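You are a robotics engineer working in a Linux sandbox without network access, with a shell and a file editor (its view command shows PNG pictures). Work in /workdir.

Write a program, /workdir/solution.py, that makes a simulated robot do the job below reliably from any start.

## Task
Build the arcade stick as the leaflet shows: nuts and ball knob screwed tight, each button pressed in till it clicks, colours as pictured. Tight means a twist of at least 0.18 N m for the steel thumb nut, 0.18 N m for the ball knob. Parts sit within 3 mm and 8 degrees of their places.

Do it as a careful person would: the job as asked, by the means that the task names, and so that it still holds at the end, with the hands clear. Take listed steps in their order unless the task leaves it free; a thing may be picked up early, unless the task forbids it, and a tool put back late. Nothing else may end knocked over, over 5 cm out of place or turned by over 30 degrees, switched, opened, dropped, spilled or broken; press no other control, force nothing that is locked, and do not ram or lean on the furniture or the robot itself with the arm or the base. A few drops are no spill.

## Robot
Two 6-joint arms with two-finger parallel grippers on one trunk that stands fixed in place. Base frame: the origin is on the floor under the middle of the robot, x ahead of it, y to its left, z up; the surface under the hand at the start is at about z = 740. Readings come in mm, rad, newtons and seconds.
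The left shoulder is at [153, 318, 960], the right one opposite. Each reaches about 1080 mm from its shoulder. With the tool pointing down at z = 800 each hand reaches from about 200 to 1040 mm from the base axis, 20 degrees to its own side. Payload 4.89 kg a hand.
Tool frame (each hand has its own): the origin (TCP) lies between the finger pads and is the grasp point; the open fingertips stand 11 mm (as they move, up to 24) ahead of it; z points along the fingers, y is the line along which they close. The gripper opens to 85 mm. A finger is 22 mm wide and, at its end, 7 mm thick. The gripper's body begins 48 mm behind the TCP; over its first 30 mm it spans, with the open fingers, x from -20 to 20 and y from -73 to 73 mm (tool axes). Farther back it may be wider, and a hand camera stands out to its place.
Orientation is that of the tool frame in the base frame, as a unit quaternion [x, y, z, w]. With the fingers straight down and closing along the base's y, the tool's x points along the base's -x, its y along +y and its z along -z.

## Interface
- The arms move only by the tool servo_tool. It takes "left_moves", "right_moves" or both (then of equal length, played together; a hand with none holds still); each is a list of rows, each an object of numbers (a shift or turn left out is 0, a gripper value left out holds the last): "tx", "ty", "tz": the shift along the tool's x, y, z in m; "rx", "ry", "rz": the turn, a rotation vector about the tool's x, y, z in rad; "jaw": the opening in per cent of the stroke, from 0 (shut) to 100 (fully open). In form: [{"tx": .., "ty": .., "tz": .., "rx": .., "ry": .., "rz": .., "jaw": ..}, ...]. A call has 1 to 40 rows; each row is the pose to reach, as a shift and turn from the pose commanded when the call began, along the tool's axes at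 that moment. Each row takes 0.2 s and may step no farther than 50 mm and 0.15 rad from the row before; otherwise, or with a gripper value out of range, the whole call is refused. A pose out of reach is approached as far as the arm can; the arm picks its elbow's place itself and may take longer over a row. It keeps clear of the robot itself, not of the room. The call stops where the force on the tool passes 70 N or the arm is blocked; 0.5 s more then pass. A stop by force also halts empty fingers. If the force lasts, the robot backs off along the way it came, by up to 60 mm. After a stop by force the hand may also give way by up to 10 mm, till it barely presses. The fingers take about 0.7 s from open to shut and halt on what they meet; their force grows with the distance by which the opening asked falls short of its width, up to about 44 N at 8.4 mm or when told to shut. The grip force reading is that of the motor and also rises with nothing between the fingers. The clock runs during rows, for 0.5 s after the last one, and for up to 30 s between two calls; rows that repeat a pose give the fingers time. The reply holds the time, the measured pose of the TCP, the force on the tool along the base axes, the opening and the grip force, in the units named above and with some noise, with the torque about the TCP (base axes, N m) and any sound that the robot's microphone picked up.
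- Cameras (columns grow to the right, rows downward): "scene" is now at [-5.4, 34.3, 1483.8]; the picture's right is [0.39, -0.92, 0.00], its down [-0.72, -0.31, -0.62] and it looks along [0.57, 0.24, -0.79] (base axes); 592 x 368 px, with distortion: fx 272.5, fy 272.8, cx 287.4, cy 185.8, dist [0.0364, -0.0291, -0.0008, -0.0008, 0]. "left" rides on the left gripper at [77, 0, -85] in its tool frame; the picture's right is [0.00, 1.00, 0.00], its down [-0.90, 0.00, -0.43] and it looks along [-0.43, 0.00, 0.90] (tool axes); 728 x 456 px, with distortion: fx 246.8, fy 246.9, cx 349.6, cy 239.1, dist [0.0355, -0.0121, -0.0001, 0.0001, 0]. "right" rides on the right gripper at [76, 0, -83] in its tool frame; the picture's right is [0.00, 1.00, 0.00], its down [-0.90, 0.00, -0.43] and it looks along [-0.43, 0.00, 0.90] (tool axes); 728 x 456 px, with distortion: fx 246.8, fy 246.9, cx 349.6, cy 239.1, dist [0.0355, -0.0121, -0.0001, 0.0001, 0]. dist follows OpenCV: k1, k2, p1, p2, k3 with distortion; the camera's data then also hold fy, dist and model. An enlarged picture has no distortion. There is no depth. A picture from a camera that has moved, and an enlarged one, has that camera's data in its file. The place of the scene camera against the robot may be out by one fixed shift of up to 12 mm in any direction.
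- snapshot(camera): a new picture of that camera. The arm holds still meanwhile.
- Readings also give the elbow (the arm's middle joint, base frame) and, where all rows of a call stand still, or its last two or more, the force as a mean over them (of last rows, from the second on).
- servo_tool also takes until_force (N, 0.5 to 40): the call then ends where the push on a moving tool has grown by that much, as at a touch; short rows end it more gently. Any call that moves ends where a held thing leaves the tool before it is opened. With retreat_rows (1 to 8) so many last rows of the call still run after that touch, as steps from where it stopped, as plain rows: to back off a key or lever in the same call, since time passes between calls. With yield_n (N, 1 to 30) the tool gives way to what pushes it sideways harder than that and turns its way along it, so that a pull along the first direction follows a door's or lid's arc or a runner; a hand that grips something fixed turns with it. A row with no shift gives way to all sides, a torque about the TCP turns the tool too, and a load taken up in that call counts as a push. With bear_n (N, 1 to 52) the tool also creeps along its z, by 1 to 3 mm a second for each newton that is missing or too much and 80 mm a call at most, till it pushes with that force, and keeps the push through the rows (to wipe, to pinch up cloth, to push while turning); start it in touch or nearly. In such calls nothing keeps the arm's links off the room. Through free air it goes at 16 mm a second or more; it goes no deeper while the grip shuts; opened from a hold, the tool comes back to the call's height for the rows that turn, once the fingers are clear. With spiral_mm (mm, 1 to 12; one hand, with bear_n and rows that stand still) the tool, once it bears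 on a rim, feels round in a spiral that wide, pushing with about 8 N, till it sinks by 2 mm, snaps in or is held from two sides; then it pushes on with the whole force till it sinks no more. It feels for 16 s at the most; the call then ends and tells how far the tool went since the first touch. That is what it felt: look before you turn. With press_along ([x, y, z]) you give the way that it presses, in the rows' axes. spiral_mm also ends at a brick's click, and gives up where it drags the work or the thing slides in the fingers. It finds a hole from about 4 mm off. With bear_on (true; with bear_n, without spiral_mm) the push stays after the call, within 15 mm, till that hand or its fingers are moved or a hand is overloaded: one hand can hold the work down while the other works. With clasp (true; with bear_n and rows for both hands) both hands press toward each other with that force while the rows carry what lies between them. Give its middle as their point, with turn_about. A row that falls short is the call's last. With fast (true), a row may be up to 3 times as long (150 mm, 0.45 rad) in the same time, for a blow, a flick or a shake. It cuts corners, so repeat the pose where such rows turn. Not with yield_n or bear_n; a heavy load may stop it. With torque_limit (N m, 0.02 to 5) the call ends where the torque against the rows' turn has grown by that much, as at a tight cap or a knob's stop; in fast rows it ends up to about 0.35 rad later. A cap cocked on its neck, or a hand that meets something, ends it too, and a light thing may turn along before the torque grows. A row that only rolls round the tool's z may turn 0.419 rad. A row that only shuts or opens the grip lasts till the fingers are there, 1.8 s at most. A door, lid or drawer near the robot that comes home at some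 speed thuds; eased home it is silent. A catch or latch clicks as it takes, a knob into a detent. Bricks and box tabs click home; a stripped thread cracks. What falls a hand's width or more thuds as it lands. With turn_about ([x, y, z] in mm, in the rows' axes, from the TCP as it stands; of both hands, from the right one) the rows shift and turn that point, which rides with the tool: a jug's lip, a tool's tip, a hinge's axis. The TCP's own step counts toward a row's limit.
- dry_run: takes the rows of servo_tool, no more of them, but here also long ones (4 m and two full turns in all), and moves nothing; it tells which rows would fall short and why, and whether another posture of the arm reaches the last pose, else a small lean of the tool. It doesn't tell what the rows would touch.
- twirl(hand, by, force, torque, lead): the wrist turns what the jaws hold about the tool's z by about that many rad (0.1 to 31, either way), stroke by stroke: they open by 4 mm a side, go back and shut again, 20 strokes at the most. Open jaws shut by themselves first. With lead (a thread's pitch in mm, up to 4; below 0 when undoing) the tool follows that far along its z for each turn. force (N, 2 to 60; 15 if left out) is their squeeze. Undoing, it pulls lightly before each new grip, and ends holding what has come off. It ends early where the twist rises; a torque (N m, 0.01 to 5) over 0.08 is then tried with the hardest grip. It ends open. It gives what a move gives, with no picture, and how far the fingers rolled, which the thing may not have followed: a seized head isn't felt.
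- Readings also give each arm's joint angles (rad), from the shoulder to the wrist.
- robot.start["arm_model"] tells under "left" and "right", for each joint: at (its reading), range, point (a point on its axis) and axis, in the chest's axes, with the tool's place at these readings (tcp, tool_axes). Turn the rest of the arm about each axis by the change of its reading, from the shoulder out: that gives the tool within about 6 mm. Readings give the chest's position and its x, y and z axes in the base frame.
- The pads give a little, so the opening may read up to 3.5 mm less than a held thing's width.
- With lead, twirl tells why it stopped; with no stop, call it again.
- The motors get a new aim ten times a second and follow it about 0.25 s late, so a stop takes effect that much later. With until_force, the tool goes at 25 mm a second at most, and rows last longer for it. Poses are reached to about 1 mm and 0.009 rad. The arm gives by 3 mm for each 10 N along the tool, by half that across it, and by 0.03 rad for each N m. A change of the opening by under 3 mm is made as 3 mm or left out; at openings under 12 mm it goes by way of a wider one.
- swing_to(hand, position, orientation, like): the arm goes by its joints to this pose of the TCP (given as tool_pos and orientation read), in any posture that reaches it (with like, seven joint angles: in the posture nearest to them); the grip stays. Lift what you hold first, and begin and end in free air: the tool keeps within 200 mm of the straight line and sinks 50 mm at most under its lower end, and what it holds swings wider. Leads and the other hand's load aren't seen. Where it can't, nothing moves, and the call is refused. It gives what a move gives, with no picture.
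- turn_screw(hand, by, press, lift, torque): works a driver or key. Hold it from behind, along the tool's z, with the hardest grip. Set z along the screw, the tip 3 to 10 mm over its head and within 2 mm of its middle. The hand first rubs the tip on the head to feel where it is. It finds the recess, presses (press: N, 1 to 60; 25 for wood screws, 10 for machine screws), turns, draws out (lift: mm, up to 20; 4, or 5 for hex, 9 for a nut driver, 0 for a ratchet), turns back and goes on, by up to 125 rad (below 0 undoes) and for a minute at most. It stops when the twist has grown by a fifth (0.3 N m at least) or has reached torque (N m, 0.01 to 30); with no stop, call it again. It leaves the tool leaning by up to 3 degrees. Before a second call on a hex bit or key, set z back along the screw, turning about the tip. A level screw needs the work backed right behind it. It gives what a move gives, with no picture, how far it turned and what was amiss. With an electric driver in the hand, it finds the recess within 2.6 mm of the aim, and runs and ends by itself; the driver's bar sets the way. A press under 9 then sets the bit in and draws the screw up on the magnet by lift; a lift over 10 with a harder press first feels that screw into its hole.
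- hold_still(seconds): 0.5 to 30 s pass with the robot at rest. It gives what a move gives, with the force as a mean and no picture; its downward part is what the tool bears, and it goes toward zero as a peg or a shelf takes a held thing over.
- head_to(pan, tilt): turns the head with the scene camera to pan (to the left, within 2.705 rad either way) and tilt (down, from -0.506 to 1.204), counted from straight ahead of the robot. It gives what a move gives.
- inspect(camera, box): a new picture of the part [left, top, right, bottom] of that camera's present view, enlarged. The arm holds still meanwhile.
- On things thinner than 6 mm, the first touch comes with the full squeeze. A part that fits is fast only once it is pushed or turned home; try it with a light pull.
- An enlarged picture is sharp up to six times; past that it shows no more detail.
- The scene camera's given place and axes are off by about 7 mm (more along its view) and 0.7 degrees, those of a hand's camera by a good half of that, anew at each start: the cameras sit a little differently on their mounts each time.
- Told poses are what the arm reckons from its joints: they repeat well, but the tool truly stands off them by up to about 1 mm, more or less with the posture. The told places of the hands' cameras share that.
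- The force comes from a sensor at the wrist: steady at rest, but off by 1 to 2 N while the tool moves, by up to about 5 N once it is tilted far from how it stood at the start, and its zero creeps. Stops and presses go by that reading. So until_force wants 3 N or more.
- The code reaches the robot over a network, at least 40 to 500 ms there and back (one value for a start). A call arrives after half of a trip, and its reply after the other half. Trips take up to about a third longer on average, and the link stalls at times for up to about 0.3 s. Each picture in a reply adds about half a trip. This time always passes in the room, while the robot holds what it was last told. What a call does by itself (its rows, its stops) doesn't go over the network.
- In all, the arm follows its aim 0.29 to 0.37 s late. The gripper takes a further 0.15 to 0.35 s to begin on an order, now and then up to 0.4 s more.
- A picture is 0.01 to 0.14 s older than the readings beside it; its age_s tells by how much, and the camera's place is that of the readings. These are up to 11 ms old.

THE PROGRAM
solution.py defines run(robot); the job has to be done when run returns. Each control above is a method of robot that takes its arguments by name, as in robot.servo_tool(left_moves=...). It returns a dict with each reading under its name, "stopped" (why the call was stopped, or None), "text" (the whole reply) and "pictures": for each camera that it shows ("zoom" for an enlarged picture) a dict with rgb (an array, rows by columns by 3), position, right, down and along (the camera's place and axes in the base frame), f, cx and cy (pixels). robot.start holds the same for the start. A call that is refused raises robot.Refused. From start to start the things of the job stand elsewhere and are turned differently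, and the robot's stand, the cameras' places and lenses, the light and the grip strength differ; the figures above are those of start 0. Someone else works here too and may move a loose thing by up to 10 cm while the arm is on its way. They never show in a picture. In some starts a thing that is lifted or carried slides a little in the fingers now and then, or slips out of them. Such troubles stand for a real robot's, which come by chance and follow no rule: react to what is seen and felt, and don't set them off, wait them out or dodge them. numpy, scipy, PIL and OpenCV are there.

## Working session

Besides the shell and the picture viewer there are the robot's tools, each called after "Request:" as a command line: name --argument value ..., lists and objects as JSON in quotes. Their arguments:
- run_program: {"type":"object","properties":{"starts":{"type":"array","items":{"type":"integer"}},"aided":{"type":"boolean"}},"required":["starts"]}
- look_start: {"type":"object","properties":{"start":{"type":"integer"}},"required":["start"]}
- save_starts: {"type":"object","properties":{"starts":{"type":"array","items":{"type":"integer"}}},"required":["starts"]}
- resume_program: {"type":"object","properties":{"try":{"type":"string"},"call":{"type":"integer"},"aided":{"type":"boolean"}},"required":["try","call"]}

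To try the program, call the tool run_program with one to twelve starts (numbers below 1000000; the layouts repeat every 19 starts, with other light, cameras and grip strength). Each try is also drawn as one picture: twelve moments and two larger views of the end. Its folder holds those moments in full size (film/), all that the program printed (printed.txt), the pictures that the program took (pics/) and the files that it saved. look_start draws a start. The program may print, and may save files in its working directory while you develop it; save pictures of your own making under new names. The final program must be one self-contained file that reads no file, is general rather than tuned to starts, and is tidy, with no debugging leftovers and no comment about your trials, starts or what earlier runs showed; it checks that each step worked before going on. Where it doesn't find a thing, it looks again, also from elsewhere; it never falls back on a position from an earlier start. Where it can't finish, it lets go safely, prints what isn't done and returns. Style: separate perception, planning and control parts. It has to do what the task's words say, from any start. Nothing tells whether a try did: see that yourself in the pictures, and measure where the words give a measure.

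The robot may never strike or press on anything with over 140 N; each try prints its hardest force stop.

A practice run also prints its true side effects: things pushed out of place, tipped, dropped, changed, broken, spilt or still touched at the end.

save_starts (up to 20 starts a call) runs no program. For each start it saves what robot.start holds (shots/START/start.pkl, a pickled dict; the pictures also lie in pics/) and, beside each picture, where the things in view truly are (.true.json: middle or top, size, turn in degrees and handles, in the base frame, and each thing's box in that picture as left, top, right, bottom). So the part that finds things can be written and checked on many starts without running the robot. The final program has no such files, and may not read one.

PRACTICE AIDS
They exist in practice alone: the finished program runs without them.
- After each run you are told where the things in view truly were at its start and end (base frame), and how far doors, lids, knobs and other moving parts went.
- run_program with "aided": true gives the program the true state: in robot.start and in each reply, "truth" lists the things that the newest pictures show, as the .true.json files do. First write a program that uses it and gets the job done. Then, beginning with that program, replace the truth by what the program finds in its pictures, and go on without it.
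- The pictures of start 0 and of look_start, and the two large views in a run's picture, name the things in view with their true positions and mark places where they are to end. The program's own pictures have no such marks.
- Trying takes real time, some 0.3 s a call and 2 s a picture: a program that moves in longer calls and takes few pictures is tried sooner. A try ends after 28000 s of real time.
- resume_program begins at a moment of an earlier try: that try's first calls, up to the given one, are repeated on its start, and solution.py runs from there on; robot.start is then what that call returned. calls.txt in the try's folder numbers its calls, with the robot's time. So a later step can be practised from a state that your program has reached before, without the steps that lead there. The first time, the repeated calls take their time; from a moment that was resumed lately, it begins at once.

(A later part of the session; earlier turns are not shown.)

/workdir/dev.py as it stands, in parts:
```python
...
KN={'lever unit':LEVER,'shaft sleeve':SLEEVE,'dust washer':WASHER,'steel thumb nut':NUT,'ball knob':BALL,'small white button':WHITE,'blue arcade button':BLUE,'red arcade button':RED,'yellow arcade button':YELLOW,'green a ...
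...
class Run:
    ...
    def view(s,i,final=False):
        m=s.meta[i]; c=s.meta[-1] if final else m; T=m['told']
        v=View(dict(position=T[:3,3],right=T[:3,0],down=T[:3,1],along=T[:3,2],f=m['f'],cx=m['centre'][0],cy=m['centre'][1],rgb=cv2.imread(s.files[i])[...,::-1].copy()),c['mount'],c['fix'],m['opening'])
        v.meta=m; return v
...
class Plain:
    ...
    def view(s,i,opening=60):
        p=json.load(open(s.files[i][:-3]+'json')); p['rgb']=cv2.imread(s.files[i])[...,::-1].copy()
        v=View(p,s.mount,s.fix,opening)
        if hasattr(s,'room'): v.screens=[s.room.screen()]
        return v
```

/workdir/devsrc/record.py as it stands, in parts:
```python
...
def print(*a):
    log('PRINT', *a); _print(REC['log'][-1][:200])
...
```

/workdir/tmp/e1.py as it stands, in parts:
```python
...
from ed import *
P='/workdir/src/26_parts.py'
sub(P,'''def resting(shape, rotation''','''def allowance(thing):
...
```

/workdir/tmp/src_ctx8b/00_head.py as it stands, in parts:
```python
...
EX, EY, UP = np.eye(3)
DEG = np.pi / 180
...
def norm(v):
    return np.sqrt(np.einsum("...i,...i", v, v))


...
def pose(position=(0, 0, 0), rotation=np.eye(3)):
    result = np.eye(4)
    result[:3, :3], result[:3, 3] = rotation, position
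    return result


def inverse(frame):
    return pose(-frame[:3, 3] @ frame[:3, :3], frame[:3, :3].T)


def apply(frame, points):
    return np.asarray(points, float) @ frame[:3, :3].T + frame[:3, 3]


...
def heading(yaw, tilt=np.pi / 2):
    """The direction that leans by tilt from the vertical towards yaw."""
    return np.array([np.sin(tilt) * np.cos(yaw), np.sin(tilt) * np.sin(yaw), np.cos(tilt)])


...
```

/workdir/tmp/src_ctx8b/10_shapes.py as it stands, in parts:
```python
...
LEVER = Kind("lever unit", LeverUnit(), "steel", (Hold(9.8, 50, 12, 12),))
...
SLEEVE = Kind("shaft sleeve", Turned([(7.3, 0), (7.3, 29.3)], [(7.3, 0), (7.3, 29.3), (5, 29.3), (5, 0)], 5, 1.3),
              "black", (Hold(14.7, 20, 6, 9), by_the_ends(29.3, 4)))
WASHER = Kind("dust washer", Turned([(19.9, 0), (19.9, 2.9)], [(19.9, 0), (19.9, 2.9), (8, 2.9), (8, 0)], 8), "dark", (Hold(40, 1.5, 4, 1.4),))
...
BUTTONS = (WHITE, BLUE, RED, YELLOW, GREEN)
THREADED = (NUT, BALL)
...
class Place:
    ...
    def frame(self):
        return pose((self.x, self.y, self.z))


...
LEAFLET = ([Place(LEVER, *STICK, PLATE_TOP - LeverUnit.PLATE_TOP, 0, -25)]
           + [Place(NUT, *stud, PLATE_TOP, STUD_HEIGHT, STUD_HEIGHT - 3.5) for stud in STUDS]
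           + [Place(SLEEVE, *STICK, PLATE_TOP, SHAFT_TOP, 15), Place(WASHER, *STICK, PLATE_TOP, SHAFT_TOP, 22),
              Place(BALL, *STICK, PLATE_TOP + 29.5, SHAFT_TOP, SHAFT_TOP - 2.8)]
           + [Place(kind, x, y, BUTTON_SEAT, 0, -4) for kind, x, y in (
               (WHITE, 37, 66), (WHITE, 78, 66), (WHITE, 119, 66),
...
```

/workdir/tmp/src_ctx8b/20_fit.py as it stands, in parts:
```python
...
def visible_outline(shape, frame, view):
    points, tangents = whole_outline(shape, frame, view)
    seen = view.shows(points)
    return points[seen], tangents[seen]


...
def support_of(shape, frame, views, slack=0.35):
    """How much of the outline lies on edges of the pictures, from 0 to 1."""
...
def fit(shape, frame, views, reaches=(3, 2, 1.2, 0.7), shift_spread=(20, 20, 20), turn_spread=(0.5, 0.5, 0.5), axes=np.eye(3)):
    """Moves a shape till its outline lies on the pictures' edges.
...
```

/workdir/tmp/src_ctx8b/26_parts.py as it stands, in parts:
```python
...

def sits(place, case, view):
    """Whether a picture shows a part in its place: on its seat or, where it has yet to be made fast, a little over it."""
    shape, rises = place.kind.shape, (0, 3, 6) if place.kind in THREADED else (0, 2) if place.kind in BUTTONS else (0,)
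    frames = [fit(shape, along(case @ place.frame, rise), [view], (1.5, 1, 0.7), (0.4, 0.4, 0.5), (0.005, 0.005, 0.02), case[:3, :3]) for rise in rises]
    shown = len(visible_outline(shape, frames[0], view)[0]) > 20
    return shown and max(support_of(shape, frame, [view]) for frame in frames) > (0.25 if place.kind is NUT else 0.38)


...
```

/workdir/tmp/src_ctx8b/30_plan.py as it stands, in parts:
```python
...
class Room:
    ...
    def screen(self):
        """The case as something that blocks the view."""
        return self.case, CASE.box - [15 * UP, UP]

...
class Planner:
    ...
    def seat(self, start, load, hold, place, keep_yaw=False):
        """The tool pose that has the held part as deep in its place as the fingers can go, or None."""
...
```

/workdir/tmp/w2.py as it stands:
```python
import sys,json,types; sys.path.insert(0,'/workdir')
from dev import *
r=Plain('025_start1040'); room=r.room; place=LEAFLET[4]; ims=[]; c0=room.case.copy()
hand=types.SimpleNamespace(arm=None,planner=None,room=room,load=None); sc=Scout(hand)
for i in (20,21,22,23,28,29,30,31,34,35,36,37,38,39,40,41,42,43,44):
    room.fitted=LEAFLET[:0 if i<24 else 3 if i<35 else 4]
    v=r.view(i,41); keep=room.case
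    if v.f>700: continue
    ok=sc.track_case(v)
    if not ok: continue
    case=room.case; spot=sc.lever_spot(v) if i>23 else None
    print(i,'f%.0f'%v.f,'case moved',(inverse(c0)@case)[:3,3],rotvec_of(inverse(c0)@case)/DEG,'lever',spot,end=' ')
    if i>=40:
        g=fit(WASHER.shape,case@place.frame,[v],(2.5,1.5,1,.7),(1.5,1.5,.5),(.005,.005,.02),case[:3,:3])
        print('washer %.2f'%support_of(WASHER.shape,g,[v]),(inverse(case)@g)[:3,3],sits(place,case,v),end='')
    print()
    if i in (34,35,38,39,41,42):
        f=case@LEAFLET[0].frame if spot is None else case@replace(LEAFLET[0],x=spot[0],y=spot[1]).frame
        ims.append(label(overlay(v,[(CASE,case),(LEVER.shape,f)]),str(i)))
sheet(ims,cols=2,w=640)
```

View /workdir/tmp/a.png

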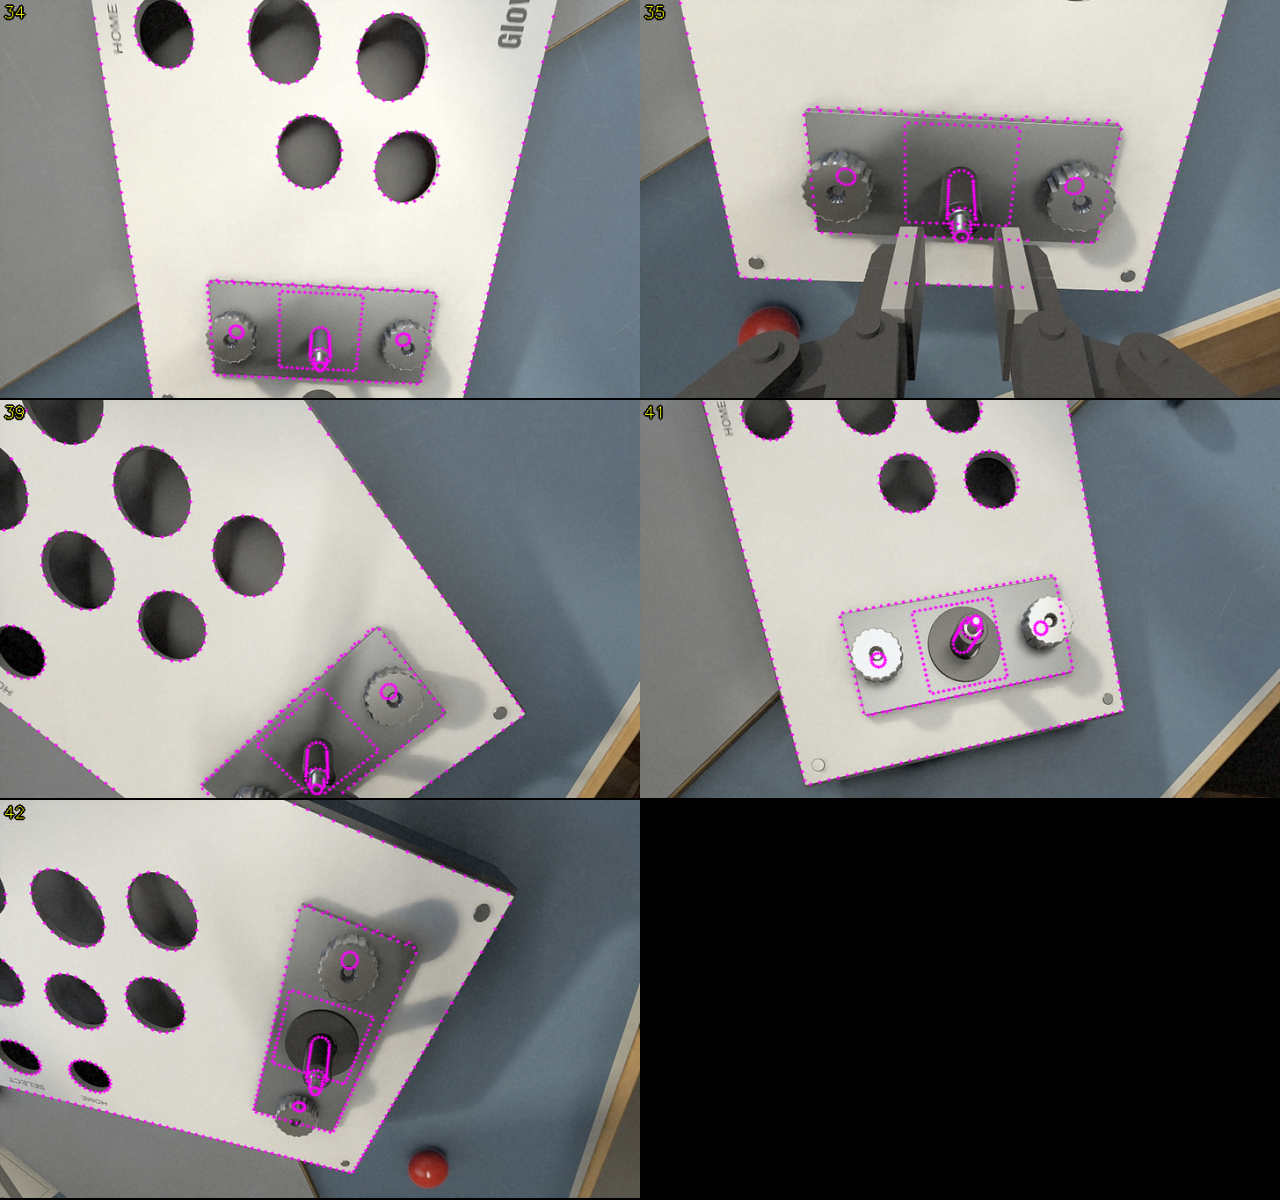

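```bash
cd /workdir; sed -n 31,54p dev.py | cut -c1-200
cat > tmp/w3.py <<'E'
import os,sys; os.environ['OPENBLAS_NUM_THREADS']='1'; sys.path.insert(0,'/workdir')
from dev import *
cv2.setNumThreads(1)
from multiprocessing import Pool
def sup(place,case,view,play):
    shape=place.kind.shape
    S=[np.zeros(3)]+[play*heading(y*DEG) for y in range(0,360,60) if play]
    return max(support_of(shape,fit(shape,case@place.frame@pose(s),[view],(1.5,1,.7),(.4,.4,.5),(.005,.005,.02),case[:3,:3]),[view]) for s in S)
def job(n):
    r=Run(n); out=[]
    for i,m in enumerate(r.meta):
        if not any(c in m['caller'] for c in ('sees_in_place','aim')): continue
        room=r.room(i); k=len(room.fitted)
        if k>4 or k in (1,2): continue
        v=r.view(i); v.screens=[room.screen()]; place=LEAFLET[k]
        if len(visible_outline(place.kind.shape,room.case@place.frame,v)[0])<=20: continue
        mid=apply(room.case@place.frame,place.kind.shape.middle)
        T=[t for t in m['truth'] if KN.get(t['name']) is place.kind]
        if 'aim' in m['caller']: there=False
        elif not T: continue
        else: there=norm(np.array(T[0]['centre'])-mid)<6
        out.append((place.kind.name,there,sup(place,room.case,v,0),sup(place,room.case,v,1.0),sup(place,room.case,v,1.5)))
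        if k==3:
            w=LEAFLET[4]
            if there: out.append((w.kind.name,False,sup(w,room.case,v,0),sup(w,room.case,v,1.0),sup(w,room.case,v,1.5)))
    return out
names=[os.path.basename(d) for d in sorted(glob.glob('/workdir/runs/01[345]_*'))]
with Pool(2) as p: R=[x for o in p.map(job,names,1) for x in o]
for k in (LEVER,SLEEVE,WASHER):
    for there in (True,False):
        a=np.array([x[2:] for x in R if x[0]==k.name and x[1]==there])
        if len(a): print(k.name,'there' if there else 'absent',len(a),'play 0/1/1.5:',*(np.sort(a[:,j])[:4] if there else np.sort(a[:,j])[-3:] for j in range(3)))
E
time python3 tmp/w3.py
```

```text
        m=s.meta[i]; c=s.meta[-1] if final else m; T=m['told']
        v=View(dict(position=T[:3,3],right=T[:3,0],down=T[:3,1],along=T[:3,2],f=m['f'],cx=m['centre'][0],cy=m['centre'][1],rgb=cv2.imread(s.files[i])[...,::-1].copy()),c['mount'],c['fix'],m['opening']
        v.meta=m; return v
    def room(s,i):
        r=s.meta[i]['room']; room=Room(r['board'],r['case']); room.loose=[unplain(t) for t in r['loose']]; room.fitted=[LEAFLET[k] for k in r['fitted']]
        if 'leaflet' in r: room.leaflet,room.leaflet_doubt=r['leaflet'],r['doubt']
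        return room
    def load(s,i): return unplain(s.meta[i]['room']['load'])
    def called(s,name): return [i for i,m in enumerate(s.meta) if name in m['caller']]
    def tagged(s,t): return [i for i,m in enumerate(s.meta) if m['tag'].startswith(t)]
R10=[f'010_start{s}' for s in (0,2,5,7,8,10,11,12,13,15,16,17)]

def room10(r):
    """refined room for run 010 recordings"""
    import os
    f=f'/workdir/tmp/room_{r.name}.pkl'
    if not os.path.exists(f):
        case=r.meta[-1]['room']['case']; V=[r.view(i,True) for i in range(7)]
        for w in V: w.screens=[(case,CASE.box-[[0,0,15],[0,0,1]])]
        b=refine_board(V,r.meta[-1]['room']['board']); l=find_leaflet([V[0],r.view(7,True)],Room(b,case).leaflet); print(r.name,Room(b,case).on_board(l[:3,3]),yaw_of(l)/DEG)
        pickle.dump((b,case,l),open(f,'wb'))
    b,case,l=pickle.load(open(f,'rb')); room=Room(b,case); room.leaflet=l; room.leaflet_doubt=np.array([2.,2.]); return room

import json
lever unit there 1 play 0/1/1.5: [0.69] [0.7] [0.7]
lever unit absent 107 play 0/1/1.5: [0.69 0.7  0.7 ] [0.7  0.71 0.71] [0.69 0.7  0.7 ]
shaft sleeve there 40 play 0/1/1.5: [0.59 0.63 0.63 0.63] [0.6  0.63 0.64 0.64] [0.59 0.63 0.64 0.64]
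shaft sleeve absent 62 play 0/1/1.5: [0.3  0.78 0.84] [0.33 0.78 0.84] [0.31 0.78 0.84]
dust washer there 33 play 0/1/1.5: [0.48 0.5  0.53 0.55] [0.51 0.57 0.57 0.58] [0.5  0.55 0.56 0.56]
dust washer absent 135 play 0/1/1.5: [0.59 0.63 0.64] [0.63 0.64 0.64] [0.62 0.63 0.64]
real	0m34.141s
user	1m1.171s
sys	0m2.056s
```

```bash
cd /workdir && python3 - <<'E'
s=open('tmp/w3.py').read()
s=s.replace("        if k==3:\n","        if not there and max(out[-1][2:])>0.33 and (k or 'aim' in m['caller']): print(n,i,place.kind.name,'aim' if 'aim' in m['caller'] else 'check',np.round(out[-1][2:],2),[(apply(inverse(room.case),t['centre'])-apply(place.frame,place.kind.shape.middle),t['tilt']) for t in T])\n        if not there and k==0 and 'aim' not in m['caller']: out.pop()\n        if k==3:\n")
s=s.replace("if there: out.append((w.kind.name,False,","if there: out.append(('bare',False,").replace("for k in (LEVER,SLEEVE,WASHER):","for k in (LEVER,SLEEVE,WASHER,replace(WASHER,name='bare')):")
open('tmp/w3.py','w').write(s)
E
python3 tmp/w3.py | cut -c1-170 | tail -40
```

```text
015_start40 202 shaft sleeve aim [0.84 0.84 0.84] [(array([ 0.35, -0.1 ,  0.67]), 0)]
015_start40 203 shaft sleeve aim [0.78 0.78 0.78] [(array([ 0.35, -0.1 ,  0.67]), 0)]
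015_start40 210 dust washer aim [0.63 0.64 0.63] [(array([ 0.45, -0.04, -0.02]), 0)]
015_start40 211 dust washer aim [0.59 0.63 0.62] [(array([ 0.45, -0.04, -0.02]), 0)]
lever unit there 1 play 0/1/1.5: [0.69] [0.7] [0.7]
lever unit absent 72 play 0/1/1.5: [0.23 0.24 0.24] [0.24 0.25 0.25] [0.24 0.25 0.25]
shaft sleeve there 40 play 0/1/1.5: [0.59 0.63 0.63 0.63] [0.6  0.63 0.64 0.64] [0.59 0.63 0.64 0.64]
shaft sleeve absent 62 play 0/1/1.5: [0.3  0.78 0.84] [0.33 0.78 0.84] [0.31 0.78 0.84]
dust washer there 33 play 0/1/1.5: [0.48 0.5  0.53 0.55] [0.51 0.57 0.57 0.58] [0.5  0.55 0.56 0.56]
dust washer absent 95 play 0/1/1.5: [0.23 0.59 0.63] [0.23 0.63 0.64] [0.23 0.62 0.63]
bare absent 40 play 0/1/1.5: [0.19 0.2  0.64] [0.21 0.23 0.64] [0.2  0.22 0.64]
```

```bash
cd /workdir && python3 - <<'E'
p='src/26_parts.py'; s=open(p).read()
a=s.index('def sits('); b=s.index('    shown = len(visible_outline(shape, frames[0], view)[0]) > 20')
s=s[:a]+'''def sits(place, case, view):
    """Whether a picture shows a part in its place: within its play or, where it has yet to be made fast, a little over its seat."""
    shape, rises = place.kind.shape, (3, 6) if place.kind in THREADED else (2,) if place.kind in BUTTONS else ()
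    shifts = [rise * UP for rise in rises] or [1.5 * heading(yaw * DEG) for yaw in range(0, 360, 60)]
    frames = [fit(shape, case @ place.frame @ pose(shift), [view], (1.5, 1, 0.7), (0.4, 0.4, 0.5), (0.005, 0.005, 0.02), case[:3, :3])
              for shift in [np.zeros(3)] + shifts]
'''+s[b:]
open(p,'w').write(s)
s=open('tmp/w3.py').read()
s=s.replace("            w=LEAFLET[4]\n","            w=LEAFLET[4]\n            if there and sits(w,room.case,v): print('BARE',n,i,[(apply(inverse(room.case),t['centre'])-apply(w.frame,w.kind.shape.middle)) for t in m['truth'] if 'washer' in t['name']])\n")
open('tmp/w3.py','w').write(s)
E
python3 tmp/w3.py | grep BARE; python3 tmp/w2.py | tail -5 | sed 's/case moved.*washer/washer/'; ./build.sh; cp -r src tmp/src_ctx8c
```

```text
BARE 015_start40 204 [array([ 0.45, -0.04, -0.02])]
40 f497 washer 0.58 [-93.17  -6.1    3.98] True
41 f441 washer 0.74 [-93.33  -5.87   4.43] True
42 f441 washer 0.63 [-93.23  -6.02   3.97] True
43 f441 washer 0.73 [-93.27  -5.95   4.39] True
44 f441 washer 0.62 [-93.18  -6.04   3.94] True
2168 solution.py
```

Request:
run_program --starts '[1048,1049,1050,1051,1052,1053,1054,1055,1056,1057,1058,1059]' --aided false

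```text
start 1048: the program ran to its end; ended at 1374 s after 507 calls; force stops 0; side effects: none; picture: runs/027_start1048/film.png
truly, at the start (base frame, mm): arcade stick case middle [571.0, 387.0, 782.0], turned 9.0 degrees; lever unit middle [745.0, 657.0, 788.0], turned -156.0 degrees; shaft sleeve middle [527.0, 603.0, 755.0], turned -116.0 degrees; dust washer middle [671.0, 669.0, 765.0], turned -90.0 degrees; steel thumb nut middle [525.0, 702.0, 747.0], turned -145.0 degrees; ball knob middle [618.0, 543.0, 768.0], turned -99.0 degrees; blue arcade button middle [711.0, 97.0, 766.0], turned -104.0 degrees; red arcade button middle [593.0, 65.0, 766.0], turned 173.0 degrees; yellow arcade button middle [869.0, 108.0, 754.0], turned 55.0 degrees; green arcade button middle [660.0, -37.0, 754.0], turned 155.0 degrees; green arcade button middle [776.0, 161.0, 766.0], turned 106.0 degrees; yellow arcade button middle [526.0, 219.0, 754.0], turned -108.0 degrees; red arcade button middle [816.0, -56.0, 754.0], turned -19.0 degrees; blue arcade button middle [776.0, 57.0, 766.0], turned 24.0 degrees; small white button middle [794.0, 489.0, 766.0], turned 84.0 degrees; small white button middle [722.0, 7.0, 766.0], turned -103.0 degrees
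truly, at the end (base frame, mm): arcade stick case middle [570.0, 387.0, 782.0], turned 9.0 degrees; lever unit middle [479.0, 368.0, 804.0], turned 9.0 degrees; shaft sleeve middle [479.0, 368.0, 815.0], turned 108.0 degrees; dust washer middle [479.0, 368.0, 802.0], turned -105.0 degrees; steel thumb nut middle [472.0, 414.0, 807.0], turned 12.0 degrees; steel thumb nut middle [486.0, 323.0, 808.0], turned 166.0 degrees; ball knob middle [478.0, 368.0, 846.0], turned -68.0 degrees; blue arcade button middle [565.0, 390.0, 793.0], turned -73.0 degrees; red arcade button middle [604.0, 408.0, 794.0], turned -157.0 degrees; yellow arcade button middle [607.0, 362.0, 795.0], turned 86.0 degrees; green arcade button middle [568.0, 344.0, 793.0], turned 139.0 degrees; green arcade button middle [686.0, 415.0, 797.0], turned 134.0 degrees; yellow arcade button middle [644.0, 415.0, 796.0], turned -138.0 degrees; red arcade button middle [647.0, 368.0, 796.0], turned 133.0 degrees; blue arcade button middle [689.0, 369.0, 797.0], turned 54.0 degrees; small white button middle [637.0, 464.0, 795.0], turned 72.0 degrees
The arcade stick is built.

start 1049: the program ran to its end; ended at 1291 s after 502 calls; force stops 0; side effects: none; picture: runs/027_start1049/film.png
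truly, at the start (base frame, mm): arcade stick case middle [561.0, 494.0, 785.0], turned -90.0 degrees; lever unit middle [631.0, 699.0, 788.0], turned -90.0 degrees; shaft sleeve middle [397.0, 737.0, 755.0], turned -7.0 degrees; dust washer middle [571.0, 769.0, 765.0], turned -90.0 degrees; steel thumb nut middle [493.0, 787.0, 759.0], turned 103.0 degrees; steel thumb nut middle [411.0, 516.0, 747.0], turned -128.0 degrees; ball knob middle [688.0, 568.0, 768.0], turned 66.0 degrees; blue arcade button middle [714.0, 142.0, 766.0], turned 5.0 degrees; red arcade button middle [418.0, 453.0, 754.0], turned -87.0 degrees; yellow arcade button middle [444.0, 325.0, 766.0], turned -169.0 degrees; green arcade button middle [733.0, 210.0, 766.0], turned 140.0 degrees; green arcade button middle [425.0, 251.0, 754.0], turned -62.0 degrees; yellow arcade button middle [602.0, 270.0, 766.0], turned -45.0 degrees; red arcade button middle [492.0, 243.0, 766.0], turned -168.0 degrees; blue arcade button middle [421.0, 86.0, 754.0], turned 84.0 degrees; small white button middle [472.0, 153.0, 766.0], turned 116.0 degrees
truly, at the end (base frame, mm): arcade stick case middle [562.0, 494.0, 785.0], turned -90.0 degrees; lever unit middle [556.0, 587.0, 810.0], turned -90.0 degrees; shaft sleeve middle [556.0, 586.0, 821.0], turned 23.0 degrees; dust washer middle [556.0, 586.0, 807.0], turned -75.0 degrees; steel thumb nut middle [510.0, 586.0, 813.0], turned -156.0 degrees; steel thumb nut middle [602.0, 587.0, 813.0], turned -72.0 degrees; ball knob middle [556.0, 587.0, 852.0], turned -37.0 degrees; blue arcade button middle [566.0, 498.0, 797.0], turned 52.0 degrees; red arcade button middle [578.0, 458.0, 797.0], turned -117.0 degrees; yellow arcade button middle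 [532.0, 461.0, 797.0], turned -79.0 degrees; green arcade button middle [572.0, 375.0, 797.0], turned 154.0 degrees; green arcade button middle [520.0, 502.0, 797.0], turned -76.0 degrees; yellow arcade button middle [578.0, 417.0, 797.0], turned -46.0 degrees; red arcade button middle [532.0, 420.0, 797.0], turned 176.0 degrees; blue arcade button middle [526.0, 379.0, 797.0], turned 98.0 degrees; small white button middle [628.0, 458.0, 797.0], turned -165.0 degrees
The arcade stick is built.

start 1050: the program ran to its end; ended at 1349 s after 519 calls; force stops 0; side effects: none; picture: runs/027_start1050/film.png
truly, at the start (base frame, mm): arcade stick case middle [459.0, 297.0, 782.0], turned -97.0 degrees; lever unit middle [631.0, 499.0, 788.0], turned -90.0 degrees; shaft sleeve middle [656.0, 725.0, 755.0], turned -55.0 degrees; dust washer middle [571.0, 569.0, 765.0], turned -90.0 degrees; steel thumb nut middle [541.0, 708.0, 747.0], turned 112.0 degrees; steel thumb nut middle [670.0, 576.0, 759.0], turned 59.0 degrees; ball knob middle [715.0, 714.0, 756.0], turned -129.0 degrees; blue arcade button middle [396.0, -87.0, 754.0], turned 94.0 degrees; red arcade button middle [474.0, 22.0, 766.0], turned 147.0 degrees; yellow arcade button middle [648.0, 37.0, 766.0], turned -153.0 degrees; green arcade button middle [457.0, 99.0, 766.0], turned -111.0 degrees; green arcade button middle [717.0, 47.0, 766.0], turned 121.0 degrees; yellow arcade button middle [643.0, -22.0, 766.0], turned -87.0 degrees; red arcade button middle [634.0, 102.0, 766.0], turned -23.0 degrees; blue arcade button middle [589.0, -142.0, 754.0], turned -14.0 degrees; small white button middle [558.0, 24.0, 766.0], turned -93.0 degrees
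truly, at the end (base frame, mm): arcade stick case middle [459.0, 297.0, 782.0], turned -97.0 degrees; lever unit middle [463.0, 389.0, 807.0], turned -97.0 degrees; shaft sleeve middle [462.0, 389.0, 818.0], turned 33.0 degrees; dust washer middle [462.0, 388.0, 805.0], turned -92.0 degrees; steel thumb nut middle [509.0, 383.0, 814.0], turned -132.0 degrees; steel thumb nut middle [417.0, 394.0, 808.0], turned 162.0 degrees; ball knob middle [460.0, 389.0, 849.0], turned 32.0 degrees; blue arcade button middle [462.0, 300.0, 794.0], turned 141.0 degrees; red arcade button middle [419.0, 227.0, 791.0], turned 177.0 degrees; yellow arcade button middle [464.0, 217.0, 794.0], turned -152.0 degrees; green arcade button middle [454.0, 177.0, 793.0], turned -96.0 degrees; green arcade button middle [417.0, 310.0, 791.0], turned 76.0 degrees; yellow arcade button middle [424.0, 268.0, 792.0], turned 33.0 degrees; red arcade button middle [469.0, 258.0, 794.0], turned -8.0 degrees; blue arcade button middle [409.0, 187.0, 791.0], turned -26.0 degrees; small white button middle [514.0, 211.0, 797.0], turned -78.0 degrees
dust washer: it did not go into its place
The arcade stick is built.

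start 1051: the program ran to its end; ended at 1629 s after 543 calls; force stops 0; side effects: none; picture: runs/027_start1051/film.png
truly, at the start (base frame, mm): arcade stick case middle [579.0, 401.0, 780.0], turned 163.0 degrees; lever unit middle [823.0, 394.0, 788.0], turned 9.0 degrees; shaft sleeve middle [665.0, 585.0, 767.0], turned -79.0 degrees; dust washer middle [721.0, 669.0, 765.0], turned -90.0 degrees; steel thumb nut middle [835.0, 723.0, 759.0], turned -114.0 degrees; steel thumb nut middle [656.0, 623.0, 759.0], turned -82.0 degrees; ball knob middle [716.0, 827.0, 756.0], turned -24.0 degrees; blue arcade button middle [851.0, 80.0, 766.0], turned 28.0 degrees; red arcade button middle [662.0, 63.0, 766.0], turned 77.0 degrees; yellow arcade button middle [567.0, 164.0, 756.0], turned -98.0 degrees; green arcade button middle [823.0, 201.0, 766.0], turned -101.0 degrees; green arcade button middle [629.0, 159.0, 766.0], turned -67.0 degrees; yellow arcade button middle [789.0, -44.0, 754.0], turned -14.0 degrees; red arcade button middle [678.0, -4.0, 766.0], turned 92.0 degrees; blue arcade button middle [751.0, 75.0, 766.0], turned 97.0 degrees; small white button middle [575.0, 40.0, 753.0], turned 78.0 degrees
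truly, at the end (base frame, mm): arcade stick case middle [579.0, 402.0, 780.0], turned 163.0 degrees; lever unit middle [667.0, 380.0, 810.0], turned -17.0 degrees; shaft sleeve middle [666.0, 380.0, 821.0], turned -126.0 degrees; dust washer middle [667.0, 380.0, 807.0], turned -75.0 degrees; steel thumb nut middle [680.0, 424.0, 814.0], turned -56.0 degrees; steel thumb nut middle [654.0, 336.0, 813.0], turned 134.0 degrees; ball knob middle [665.0, 380.0, 851.0], turned -114.0 degrees; blue arcade button middle [479.0, 469.0, 787.0], turned 28.0 degrees; red arcade button middle [538.0, 397.0, 790.0], turned 104.0 degrees; yellow arcade button middle [555.0, 440.0, 791.0], turned -104.0 degrees; green arcade button middle [598.0, 440.0, 793.0], turned -176.0 degrees; green arcade button middle [462.0, 426.0, 786.0], turned -37.0 degrees; yellow arcade button middle [499.0, 409.0, 788.0], turned 28.0 degrees; red arcade button middle [516.0, 452.0, 789.0], turned -117.0 degrees; blue arcade button middle [581.0, 397.0, 792.0], turned 126.0 degrees; small white button middle [485.0, 361.0, 787.0], turned -121.0 degrees
white button: the fingers did not close on it as they should
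The arcade stick is built.

start 1052: the program ran to its end; ended at 1268 s after 534 calls; force stops 0; side effects: none; picture: runs/027_start1052/film.png
truly, at the start (base frame, mm): arcade stick case middle [611.0, 394.0, 785.0], turned -90.0 degrees; lever unit middle [765.0, 684.0, 788.0], turned 167.0 degrees; shaft sleeve middle [638.0, 727.0, 767.0], turned 96.0 degrees; dust washer middle [621.0, 669.0, 765.0], turned -90.0 degrees; steel thumb nut middle [738.0, 476.0, 759.0], turned -65.0 degrees; steel thumb nut middle [470.0, 539.0, 747.0], turned -51.0 degrees; ball knob middle [469.0, 722.0, 756.0], turned -157.0 degrees; blue arcade button middle [789.0, 101.0, 766.0], turned -111.0 degrees; red arcade button middle [431.0, 69.0, 754.0], turned 4.0 degrees; yellow arcade button middle [700.0, 30.0, 766.0], turned -70.0 degrees; green arcade button middle [674.0, 191.0, 766.0], turned -33.0 degrees; green arcade button middle [595.0, 57.0, 766.0], turned -116.0 degrees; yellow arcade button middle [515.0, 205.0, 766.0], turned 142.0 degrees; red arcade button middle [456.0, 132.0, 754.0], turned -24.0 degrees; blue arcade button middle [496.0, -40.0, 756.0], turned 0.0 degrees; small white button middle [769.0, 3.0, 766.0], turned -21.0 degrees
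truly, at the end (base frame, mm): arcade stick case middle [612.0, 394.0, 785.0], turned -90.0 degrees; lever unit middle [607.0, 486.0, 810.0], turned -90.0 degrees; shaft sleeve middle [607.0, 486.0, 821.0], turned -115.0 degrees; dust washer middle [606.0, 486.0, 807.0], turned -76.0 degrees; steel thumb nut middle [652.0, 486.0, 813.0], turned -24.0 degrees; steel thumb nut middle [560.0, 486.0, 813.0], turned -130.0 degrees; ball knob middle [607.0, 486.0, 852.0], turned -97.0 degrees; blue arcade button middle [616.0, 398.0, 797.0], turned -82.0 degrees; red arcade button middle [582.0, 320.0, 797.0], turned -42.0 degrees; yellow arcade button middle [582.0, 361.0, 797.0], turned 51.0 degrees; green arcade button middle [622.0, 275.0, 797.0], turned -18.0 degrees; green arcade button middle [570.0, 402.0, 797.0], turned -128.0 degrees; yellow arcade button middle [628.0, 316.0, 797.0], turned 143.0 degrees; red arcade button middle [628.0, 357.0, 797.0], turned -23.0 degrees; blue arcade button middle [576.0, 279.0, 797.0], turned -47.0 degrees; small white button middle [678.0, 316.0, 797.0], turned -5.0 degrees
The arcade stick is built.

start 1053: the program ran to its end; ended at 1720 s after 720 calls; force stops 0; side effects: none; picture: runs/027_start1053/film.png
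truly, at the start (base frame, mm): arcade stick case middle [761.0, 344.0, 785.0], turned -90.0 degrees; lever unit middle [930.0, 603.0, 788.0], turned -95.0 degrees; shaft sleeve middle [889.0, 761.0, 755.0], turned 75.0 degrees; dust washer middle [771.0, 619.0, 765.0], turned -90.0 degrees; steel thumb nut middle [873.0, 728.0, 759.0], turned -117.0 degrees; steel thumb nut middle [898.0, 419.0, 759.0], turned 125.0 degrees; ball knob middle [777.0, 805.0, 756.0], turned -74.0 degrees; blue arcade button middle [617.0, 91.0, 754.0], turned -119.0 degrees; red arcade button middle [910.0, 45.0, 766.0], turned 151.0 degrees; yellow arcade button middle [671.0, 122.0, 766.0], turned -176.0 degrees; green arcade button middle [867.0, -37.0, 766.0], turned -80.0 degrees; green arcade button middle [613.0, 331.0, 756.0], turned -88.0 degrees; yellow arcade button middle [748.0, -79.0, 754.0], turned -61.0 degrees; red arcade button middle [698.0, 170.0, 766.0], turned -91.0 degrees; blue arcade button middle [616.0, 261.0, 759.0], turned -112.0 degrees; small white button middle [781.0, 179.0, 766.0], turned 175.0 degrees
truly, at the end (base frame, mm): arcade stick case middle [762.0, 344.0, 785.0], turned -90.0 degrees; lever unit middle [757.0, 436.0, 810.0], turned 90.0 degrees; shaft sleeve middle [757.0, 436.0, 821.0], turned -106.0 degrees; dust washer middle [757.0, 436.0, 807.0], turned -75.0 degrees; steel thumb nut middle [803.0, 436.0, 813.0], turned -1.0 degrees; steel thumb nut middle [711.0, 436.0, 813.0], turned -131.0 degrees; ball knob middle [757.0, 436.0, 852.0], turned -152.0 degrees; blue arcade button middle [766.0, 348.0, 797.0], turned -102.0 degrees; red arcade button middle [732.0, 270.0, 797.0], turned -90.0 degrees; yellow arcade button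 middle [778.0, 266.0, 797.0], turned -146.0 degrees; green arcade button middle [772.0, 225.0, 797.0], turned 71.0 degrees; green arcade button middle [720.0, 352.0, 797.0], turned 51.0 degrees; yellow arcade button middle [732.0, 311.0, 797.0], turned -33.0 degrees; red arcade button middle [778.0, 307.0, 797.0], turned -77.0 degrees; blue arcade button middle [726.0, 229.0, 797.0], turned 108.0 degrees; small white button middle [828.0, 225.0, 797.0], turned -170.0 degrees
thumb nut: it has left the fingers
The arcade stick is built.

start 1054: the program ran to its end; ended at 1350 s after 529 calls; force stops 0; side effects: none; picture: runs/027_start1054/film.png
truly, at the start (base frame, mm): arcade stick case middle [711.0, 394.0, 785.0], turned -90.0 degrees; lever unit middle [564.0, 371.0, 776.0], turned 8.0 degrees; shaft sleeve middle [634.0, 630.0, 767.0], turned -119.0 degrees; dust washer middle [721.0, 669.0, 765.0], turned -90.0 degrees; steel thumb nut middle [876.0, 736.0, 759.0], turned -95.0 degrees; steel thumb nut middle [554.0, 712.0, 747.0], turned 92.0 degrees; ball knob middle [826.0, 700.0, 768.0], turned -2.0 degrees; blue arcade button middle [568.0, 185.0, 754.0], turned -29.0 degrees; red arcade button middle [569.0, -3.0, 756.0], turned 57.0 degrees; yellow arcade button middle [554.0, 52.0, 754.0], turned -19.0 degrees; green arcade button middle [757.0, -27.0, 754.0], turned -3.0 degrees; yellow arcade button middle [618.0, 115.0, 766.0], turned 2.0 degrees; red arcade button middle [817.0, 33.0, 766.0], turned 60.0 degrees; blue arcade button middle [907.0, 39.0, 754.0], turned -24.0 degrees; small white button middle [727.0, 122.0, 766.0], turned 120.0 degrees; small white button middle [838.0, -40.0, 754.0], turned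 -97.0 degrees
truly, at the end (base frame, mm): arcade stick case middle [712.0, 394.0, 785.0], turned -90.0 degrees; lever unit middle [707.0, 486.0, 810.0], turned 90.0 degrees; shaft sleeve middle [707.0, 486.0, 821.0], turned -48.0 degrees; dust washer middle [706.0, 486.0, 807.0], turned -75.0 degrees; steel thumb nut middle [661.0, 486.0, 813.0], turned -157.0 degrees; steel thumb nut middle [753.0, 486.0, 813.0], turned 96.0 degrees; ball knob middle [707.0, 486.0, 852.0], turned 176.0 degrees; blue arcade button middle [716.0, 398.0, 797.0], turned -12.0 degrees; red arcade button middle [682.0, 320.0, 797.0], turned -97.0 degrees; yellow arcade button middle [728.0, 316.0, 797.0], turned -18.0 degrees; green arcade button middle [722.0, 275.0, 797.0], turned 12.0 degrees; green arcade button middle [670.0, 402.0, 797.0], turned -135.0 degrees; yellow arcade button middle [682.0, 361.0, 797.0], turned 124.0 degrees; red arcade button middle [728.0, 357.0, 797.0], turned 74.0 degrees; blue arcade button middle [676.0, 279.0, 797.0], turned 5.0 degrees; small white button middle [778.0, 357.0, 797.0], turned 163.0 degrees
thumb nut: it is not as it was seen
The arcade stick is built.

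start 1055: the program ran to its end; ended at 1513 s after 610 calls; force stops 1, the hardest at 70 N; side effects: none; picture: runs/027_start1055/film.png
truly, at the start (base frame, mm): arcade stick case middle [625.0, 457.0, 782.0], turned -48.0 degrees; lever unit middle [807.0, 895.0, 776.0], turned -105.0 degrees; shaft sleeve middle [918.0, 746.0, 767.0], turned 38.0 degrees; dust washer middle [771.0, 719.0, 765.0], turned -90.0 degrees; steel thumb nut middle [894.0, 601.0, 759.0], turned 175.0 degrees; steel thumb nut middle [926.0, 837.0, 759.0], turned 169.0 degrees; ball knob middle [594.0, 667.0, 756.0], turned 98.0 degrees; blue arcade button middle [616.0, 139.0, 759.0], turned -148.0 degrees; red arcade button middle [942.0, 27.0, 754.0], turned -78.0 degrees; yellow arcade button middle [626.0, 65.0, 754.0], turned -59.0 degrees; green arcade button middle [887.0, 329.0, 766.0], turned 60.0 degrees; green arcade button middle [678.0, 241.0, 766.0], turned 61.0 degrees; yellow arcade button middle [749.0, 206.0, 766.0], turned 21.0 degrees; red arcade button middle [613.0, 240.0, 754.0], turned 44.0 degrees; blue arcade button middle [893.0, 389.0, 766.0], turned -57.0 degrees; small white button middle [933.0, 194.0, 766.0], turned 44.0 degrees
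truly, at the end (base frame, mm): arcade stick case middle [625.0, 458.0, 782.0], turned -48.0 degrees; lever unit middle [557.0, 523.0, 802.0], turned 133.0 degrees; shaft sleeve middle [556.0, 523.0, 813.0], turned -66.0 degrees; dust washer middle [556.0, 523.0, 800.0], turned -60.0 degrees; steel thumb nut middle [524.0, 492.0, 804.0], turned -171.0 degrees; ball knob middle [555.0, 524.0, 844.0], turned 137.0 degrees; blue arcade button middle [675.0, 349.0, 798.0], turned -81.0 degrees; red arcade button middle [652.0, 384.0, 796.0], turned -110.0 degrees; yellow arcade button middle [624.0, 414.0, 794.0], turned 99.0 degrees; green arcade button middle [588.0, 436.0, 792.0], turned -31.0 degrees; green arcade button middle [711.0, 377.0, 799.0], turned 73.0 degrees; yellow arcade button middle [688.0, 412.0, 798.0], turned 20.0 degrees; red arcade button middle [661.0, 442.0, 796.0], turned 45.0 degrees; blue arcade button middle [624.0, 464.0, 793.0], turned -42.0 degrees; small white button middle [753.0, 415.0, 801.0], turned -60.0 degrees; small white button middle [725.0, 445.0, 799.0], turned -172.0 degrees
lever unit: it has left the fingers
yellow button: it did not click
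The arcade stick is built.

start 1056: the program ran to its end; ended at 1326 s after 533 calls; force stops 0; side effects: none; picture: runs/027_start1056/film.png
truly, at the start (base frame, mm): arcade stick case middle [661.0, 444.0, 785.0], turned -90.0 degrees; lever unit middle [555.0, 713.0, 788.0], turned 101.0 degrees; shaft sleeve middle [732.0, 810.0, 767.0], turned -19.0 degrees; dust washer middle [671.0, 719.0, 765.0], turned -90.0 degrees; steel thumb nut middle [515.0, 640.0, 747.0], turned -43.0 degrees; steel thumb nut middle [566.0, 804.0, 759.0], turned -61.0 degrees; ball knob middle [590.0, 898.0, 756.0], turned -48.0 degrees; blue arcade button middle [858.0, 95.0, 754.0], turned -51.0 degrees; red arcade button middle [746.0, 177.0, 766.0], turned 101.0 degrees; yellow arcade button middle [745.0, 5.0, 754.0], turned -173.0 degrees; green arcade button middle [524.0, 278.0, 754.0], turned 98.0 degrees; green arcade button middle [522.0, 389.0, 759.0], turned 127.0 degrees; yellow arcade button middle [509.0, 132.0, 756.0], turned 80.0 degrees; red arcade button middle [675.0, 98.0, 766.0], turned -90.0 degrees; blue arcade button middle [621.0, 240.0, 766.0], turned 49.0 degrees; small white button middle [685.0, 204.0, 766.0], turned 165.0 degrees
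truly, at the end (base frame, mm): arcade stick case middle [661.0, 444.0, 785.0], turned -90.0 degrees; lever unit middle [656.0, 536.0, 810.0], turned 90.0 degrees; shaft sleeve middle [656.0, 536.0, 821.0], turned -15.0 degrees; dust washer middle [656.0, 537.0, 807.0], turned -75.0 degrees; steel thumb nut middle [610.0, 536.0, 813.0], turned 80.0 degrees; steel thumb nut middle [702.0, 537.0, 813.0], turned -14.0 degrees; ball knob middle [656.0, 536.0, 852.0], turned -95.0 degrees; blue arcade button middle [626.0, 329.0, 797.0], turned -18.0 degrees; red arcade button middle [632.0, 370.0, 797.0], turned 68.0 degrees; yellow arcade button middle [678.0, 367.0, 797.0], turned -156.0 degrees; green arcade button middle [672.0, 325.0, 797.0], turned 23.0 degrees; green arcade button middle [619.0, 452.0, 797.0], turned -82.0 degrees; yellow arcade button middle [632.0, 411.0, 797.0], turned -20.0 degrees; red arcade button middle [678.0, 408.0, 797.0], turned -70.0 degrees; blue arcade button middle [665.0, 448.0, 797.0], turned 64.0 degrees; small white button middle [728.0, 408.0, 797.0], turned -148.0 degrees
ball knob: it has left the fingers
The arcade stick is built.

start 1057: the program ran to its end; ended at 1342 s after 549 calls; force stops 0; side effects: none; picture: runs/027_start1057/film.png
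truly, at the start (base frame, mm): arcade stick case middle [649.0, 345.0, 781.0], turned 29.0 degrees; lever unit middle [902.0, 776.0, 776.0], turned -167.0 degrees; shaft sleeve middle [843.0, 634.0, 767.0], turned 1.0 degrees; dust washer middle [771.0, 619.0, 765.0], turned -90.0 degrees; steel thumb nut middle [680.0, 560.0, 759.0], turned -22.0 degrees; steel thumb nut middle [898.0, 519.0, 759.0], turned -127.0 degrees; ball knob middle [642.0, 571.0, 768.0], turned -109.0 degrees; blue arcade button middle [802.0, -73.0, 754.0], turned 84.0 degrees; red arcade button middle [601.0, 136.0, 754.0], turned 38.0 degrees; yellow arcade button middle [700.0, 27.0, 766.0], turned 146.0 degrees; green arcade button middle [839.0, 6.0, 766.0], turned -166.0 degrees; green arcade button middle [958.0, 26.0, 754.0], turned 95.0 degrees; yellow arcade button middle [890.0, 279.0, 766.0], turned -19.0 degrees; red arcade button middle [784.0, 146.0, 766.0], turned -55.0 degrees; blue arcade button middle [619.0, -1.0, 756.0], turned 125.0 degrees; small white button middle [696.0, 159.0, 766.0], turned -169.0 degrees
truly, at the end (base frame, mm): arcade stick case middle [649.0, 345.0, 781.0], turned 29.0 degrees; lever unit middle [569.0, 296.0, 802.0], turned -151.0 degrees; shaft sleeve middle [568.0, 296.0, 813.0], turned -75.0 degrees; dust washer middle [569.0, 297.0, 800.0], turned -75.0 degrees; steel thumb nut middle [591.0, 256.0, 807.0], turned -156.0 degrees; steel thumb nut middle [547.0, 337.0, 804.0], turned 175.0 degrees; ball knob middle [566.0, 296.0, 844.0], turned -34.0 degrees; blue arcade button middle [642.0, 347.0, 793.0], turned 113.0 degrees; red arcade button middle [727.0, 354.0, 797.0], turned 140.0 degrees; yellow arcade button middle [709.0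, 397.0, 796.0], turned 144.0 degrees; green arcade button middle [747.0, 411.0, 799.0], turned 162.0 degrees; green arcade button middle [661.0, 304.0, 794.0], turned 37.0 degrees; yellow arcade button middle [691.0, 335.0, 795.0], turned -62.0 degrees; red arcade button middle [673.0, 377.0, 794.0], turned -98.0 degrees; blue arcade button middle [766.0, 369.0, 800.0], turned 156.0 degrees; small white button middle [649.0, 421.0, 793.0], turned -97.0 degrees
The arcade stick is built.

start 1058: the program ran to its end; ended at 1358 s after 504 calls; force stops 0; side effects: none; picture: runs/027_start1058/film.png
truly, at the start (base frame, mm): arcade stick case middle [711.0, 344.0, 785.0], turned -90.0 degrees; lever unit middle [617.0, 646.0, 788.0], turned 179.0 degrees; shaft sleeve middle [815.0, 683.0, 767.0], turned -71.0 degrees; dust washer middle [721.0, 619.0, 765.0], turned -90.0 degrees; steel thumb nut middle [813.0, 640.0, 759.0], turned 114.0 degrees; steel thumb nut middle [752.0, 754.0, 752.0], turned 34.0 degrees; ball knob middle [864.0, 585.0, 768.0], turned -92.0 degrees; blue arcade button middle [815.0, -2.0, 766.0], turned -174.0 degrees; red arcade button middle [568.0, 304.0, 754.0], turned -103.0 degrees; green arcade button middle [597.0, -97.0, 754.0], turned -170.0 degrees; green arcade button middle [600.0, 27.0, 766.0], turned -180.0 degrees; yellow arcade button middle [843.0, 403.0, 766.0], turned -147.0 degrees; red arcade button middle [876.0, 33.0, 766.0], turned 92.0 degrees; blue arcade button middle [687.0, -88.0, 754.0], turned -47.0 degrees; small white button middle [847.0, 95.0, 766.0], turned 154.0 degrees; small white button middle [770.0, 69.0, 766.0], turned -76.0 degrees
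truly, at the end (base frame, mm): arcade stick case middle [712.0, 344.0, 785.0], turned -90.0 degrees; lever unit middle [706.0, 436.0, 810.0], turned -90.0 degrees; shaft sleeve middle [706.0, 436.0, 821.0], turned 93.0 degrees; dust washer middle [706.0, 436.0, 807.0], turned -75.0 degrees; steel thumb nut middle [661.0, 436.0, 813.0], turned 93.0 degrees; steel thumb nut middle [753.0, 436.0, 813.0], turned -33.0 degrees; ball knob middle [706.0, 436.0, 852.0], turned -151.0 degrees; blue arcade button middle [716.0, 348.0, 797.0], turned -143.0 degrees; red arcade button middle [728.0, 307.0, 797.0], turned -132.0 degrees; yellow arcade button middle [728.0, 266.0, 797.0], turned 28.0 degrees; green arcade button middle [670.0, 352.0, 797.0], turned 163.0 degrees; green arcade button middle [722.0, 225.0, 797.0], turned -166.0 degrees; yellow arcade button middle [682.0, 311.0, 797.0], turned -41.0 degrees; red arcade button middle [682.0, 270.0, 797.0], turned 122.0 degrees; blue arcade button middle [676.0, 229.0, 797.0], turned -62.0 degrees; small white button middle [778.0, 225.0, 797.0], turned -179.0 degrees
white button: it is not as it was seen
The arcade stick is built.

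start 1059: the program ran to its end; ended at 1332 s after 538 calls; force stops 0; side effects: none; picture: runs/027_start1059/film.png
truly, at the start (base frame, mm): arcade stick case middle [509.0, 312.0, 782.0], turned -32.0 degrees; lever unit middle [681.0, 499.0, 788.0], turned -90.0 degrees; shaft sleeve middle [669.0, 684.0, 767.0], turned 51.0 degrees; dust washer middle [621.0, 569.0, 765.0], turned -90.0 degrees; steel thumb nut middle [780.0, 651.0, 759.0], turned 123.0 degrees; steel thumb nut middle [748.0, 576.0, 759.0], turned 13.0 degrees; ball knob middle [377.0, 520.0, 756.0], turned -167.0 degrees; blue arcade button middle [459.0, -12.0, 756.0], turned -66.0 degrees; red arcade button middle [649.0, -156.0, 754.0], turned 162.0 degrees; yellow arcade button middle [466.0, -78.0, 754.0], turned -107.0 degrees; green arcade button middle [459.0, 93.0, 756.0], turned -103.0 degrees; green arcade button middle [653.0, 67.0, 766.0], turned 75.0 degrees; yellow arcade button middle [821.0, -53.0, 754.0], turned 81.0 degrees; red arcade button middle [627.0, -82.0, 766.0], turned 137.0 degrees; blue arcade button middle [788.0, -102.0, 766.0], turned -161.0 degrees; small white button middle [728.0, 363.0, 766.0], turned 178.0 degrees
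truly, at the end (base frame, mm): arcade stick case middle [508.0, 312.0, 782.0], turned -32.0 degrees; lever unit middle [426.0, 357.0, 803.0], turned -32.0 degrees; shaft sleeve middle [425.0, 357.0, 813.0], turned -126.0 degrees; dust washer middle [426.0, 357.0, 800.0], turned -173.0 degrees; steel thumb nut middle [451.0, 396.0, 807.0], turned -171.0 degrees; steel thumb nut middle [402.0, 318.0, 805.0], turned 24.0 degrees; ball knob middle [424.0, 357.0, 844.0], turned -155.0 degrees; blue arcade button middle [585.0, 221.0, 798.0], turned -62.0 degrees; red arcade button middle [554.0, 248.0, 796.0], turned -64.0 degrees; yellow arcade button middle [582.0, 284.0, 797.0], turned -108.0 degrees; green arcade button middle [478.0, 281.0, 792.0], turned 123.0 degrees; green arcade button middle [613.0, 257.0, 799.0], turned 88.0 degrees; yellow arcade button middle [519.0, 269.0, 794.0], turned 65.0 degrees; red arcade button middle [547.0, 306.0, 796.0], turned 95.0 degrees; blue arcade button middle [506.0, 318.0, 793.0], turned -132.0 degrees; small white button middle [643.0, 305.0, 801.0], turned -172.0 degrees
white button: it is not as it was seen
The arcade stick is built.
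```

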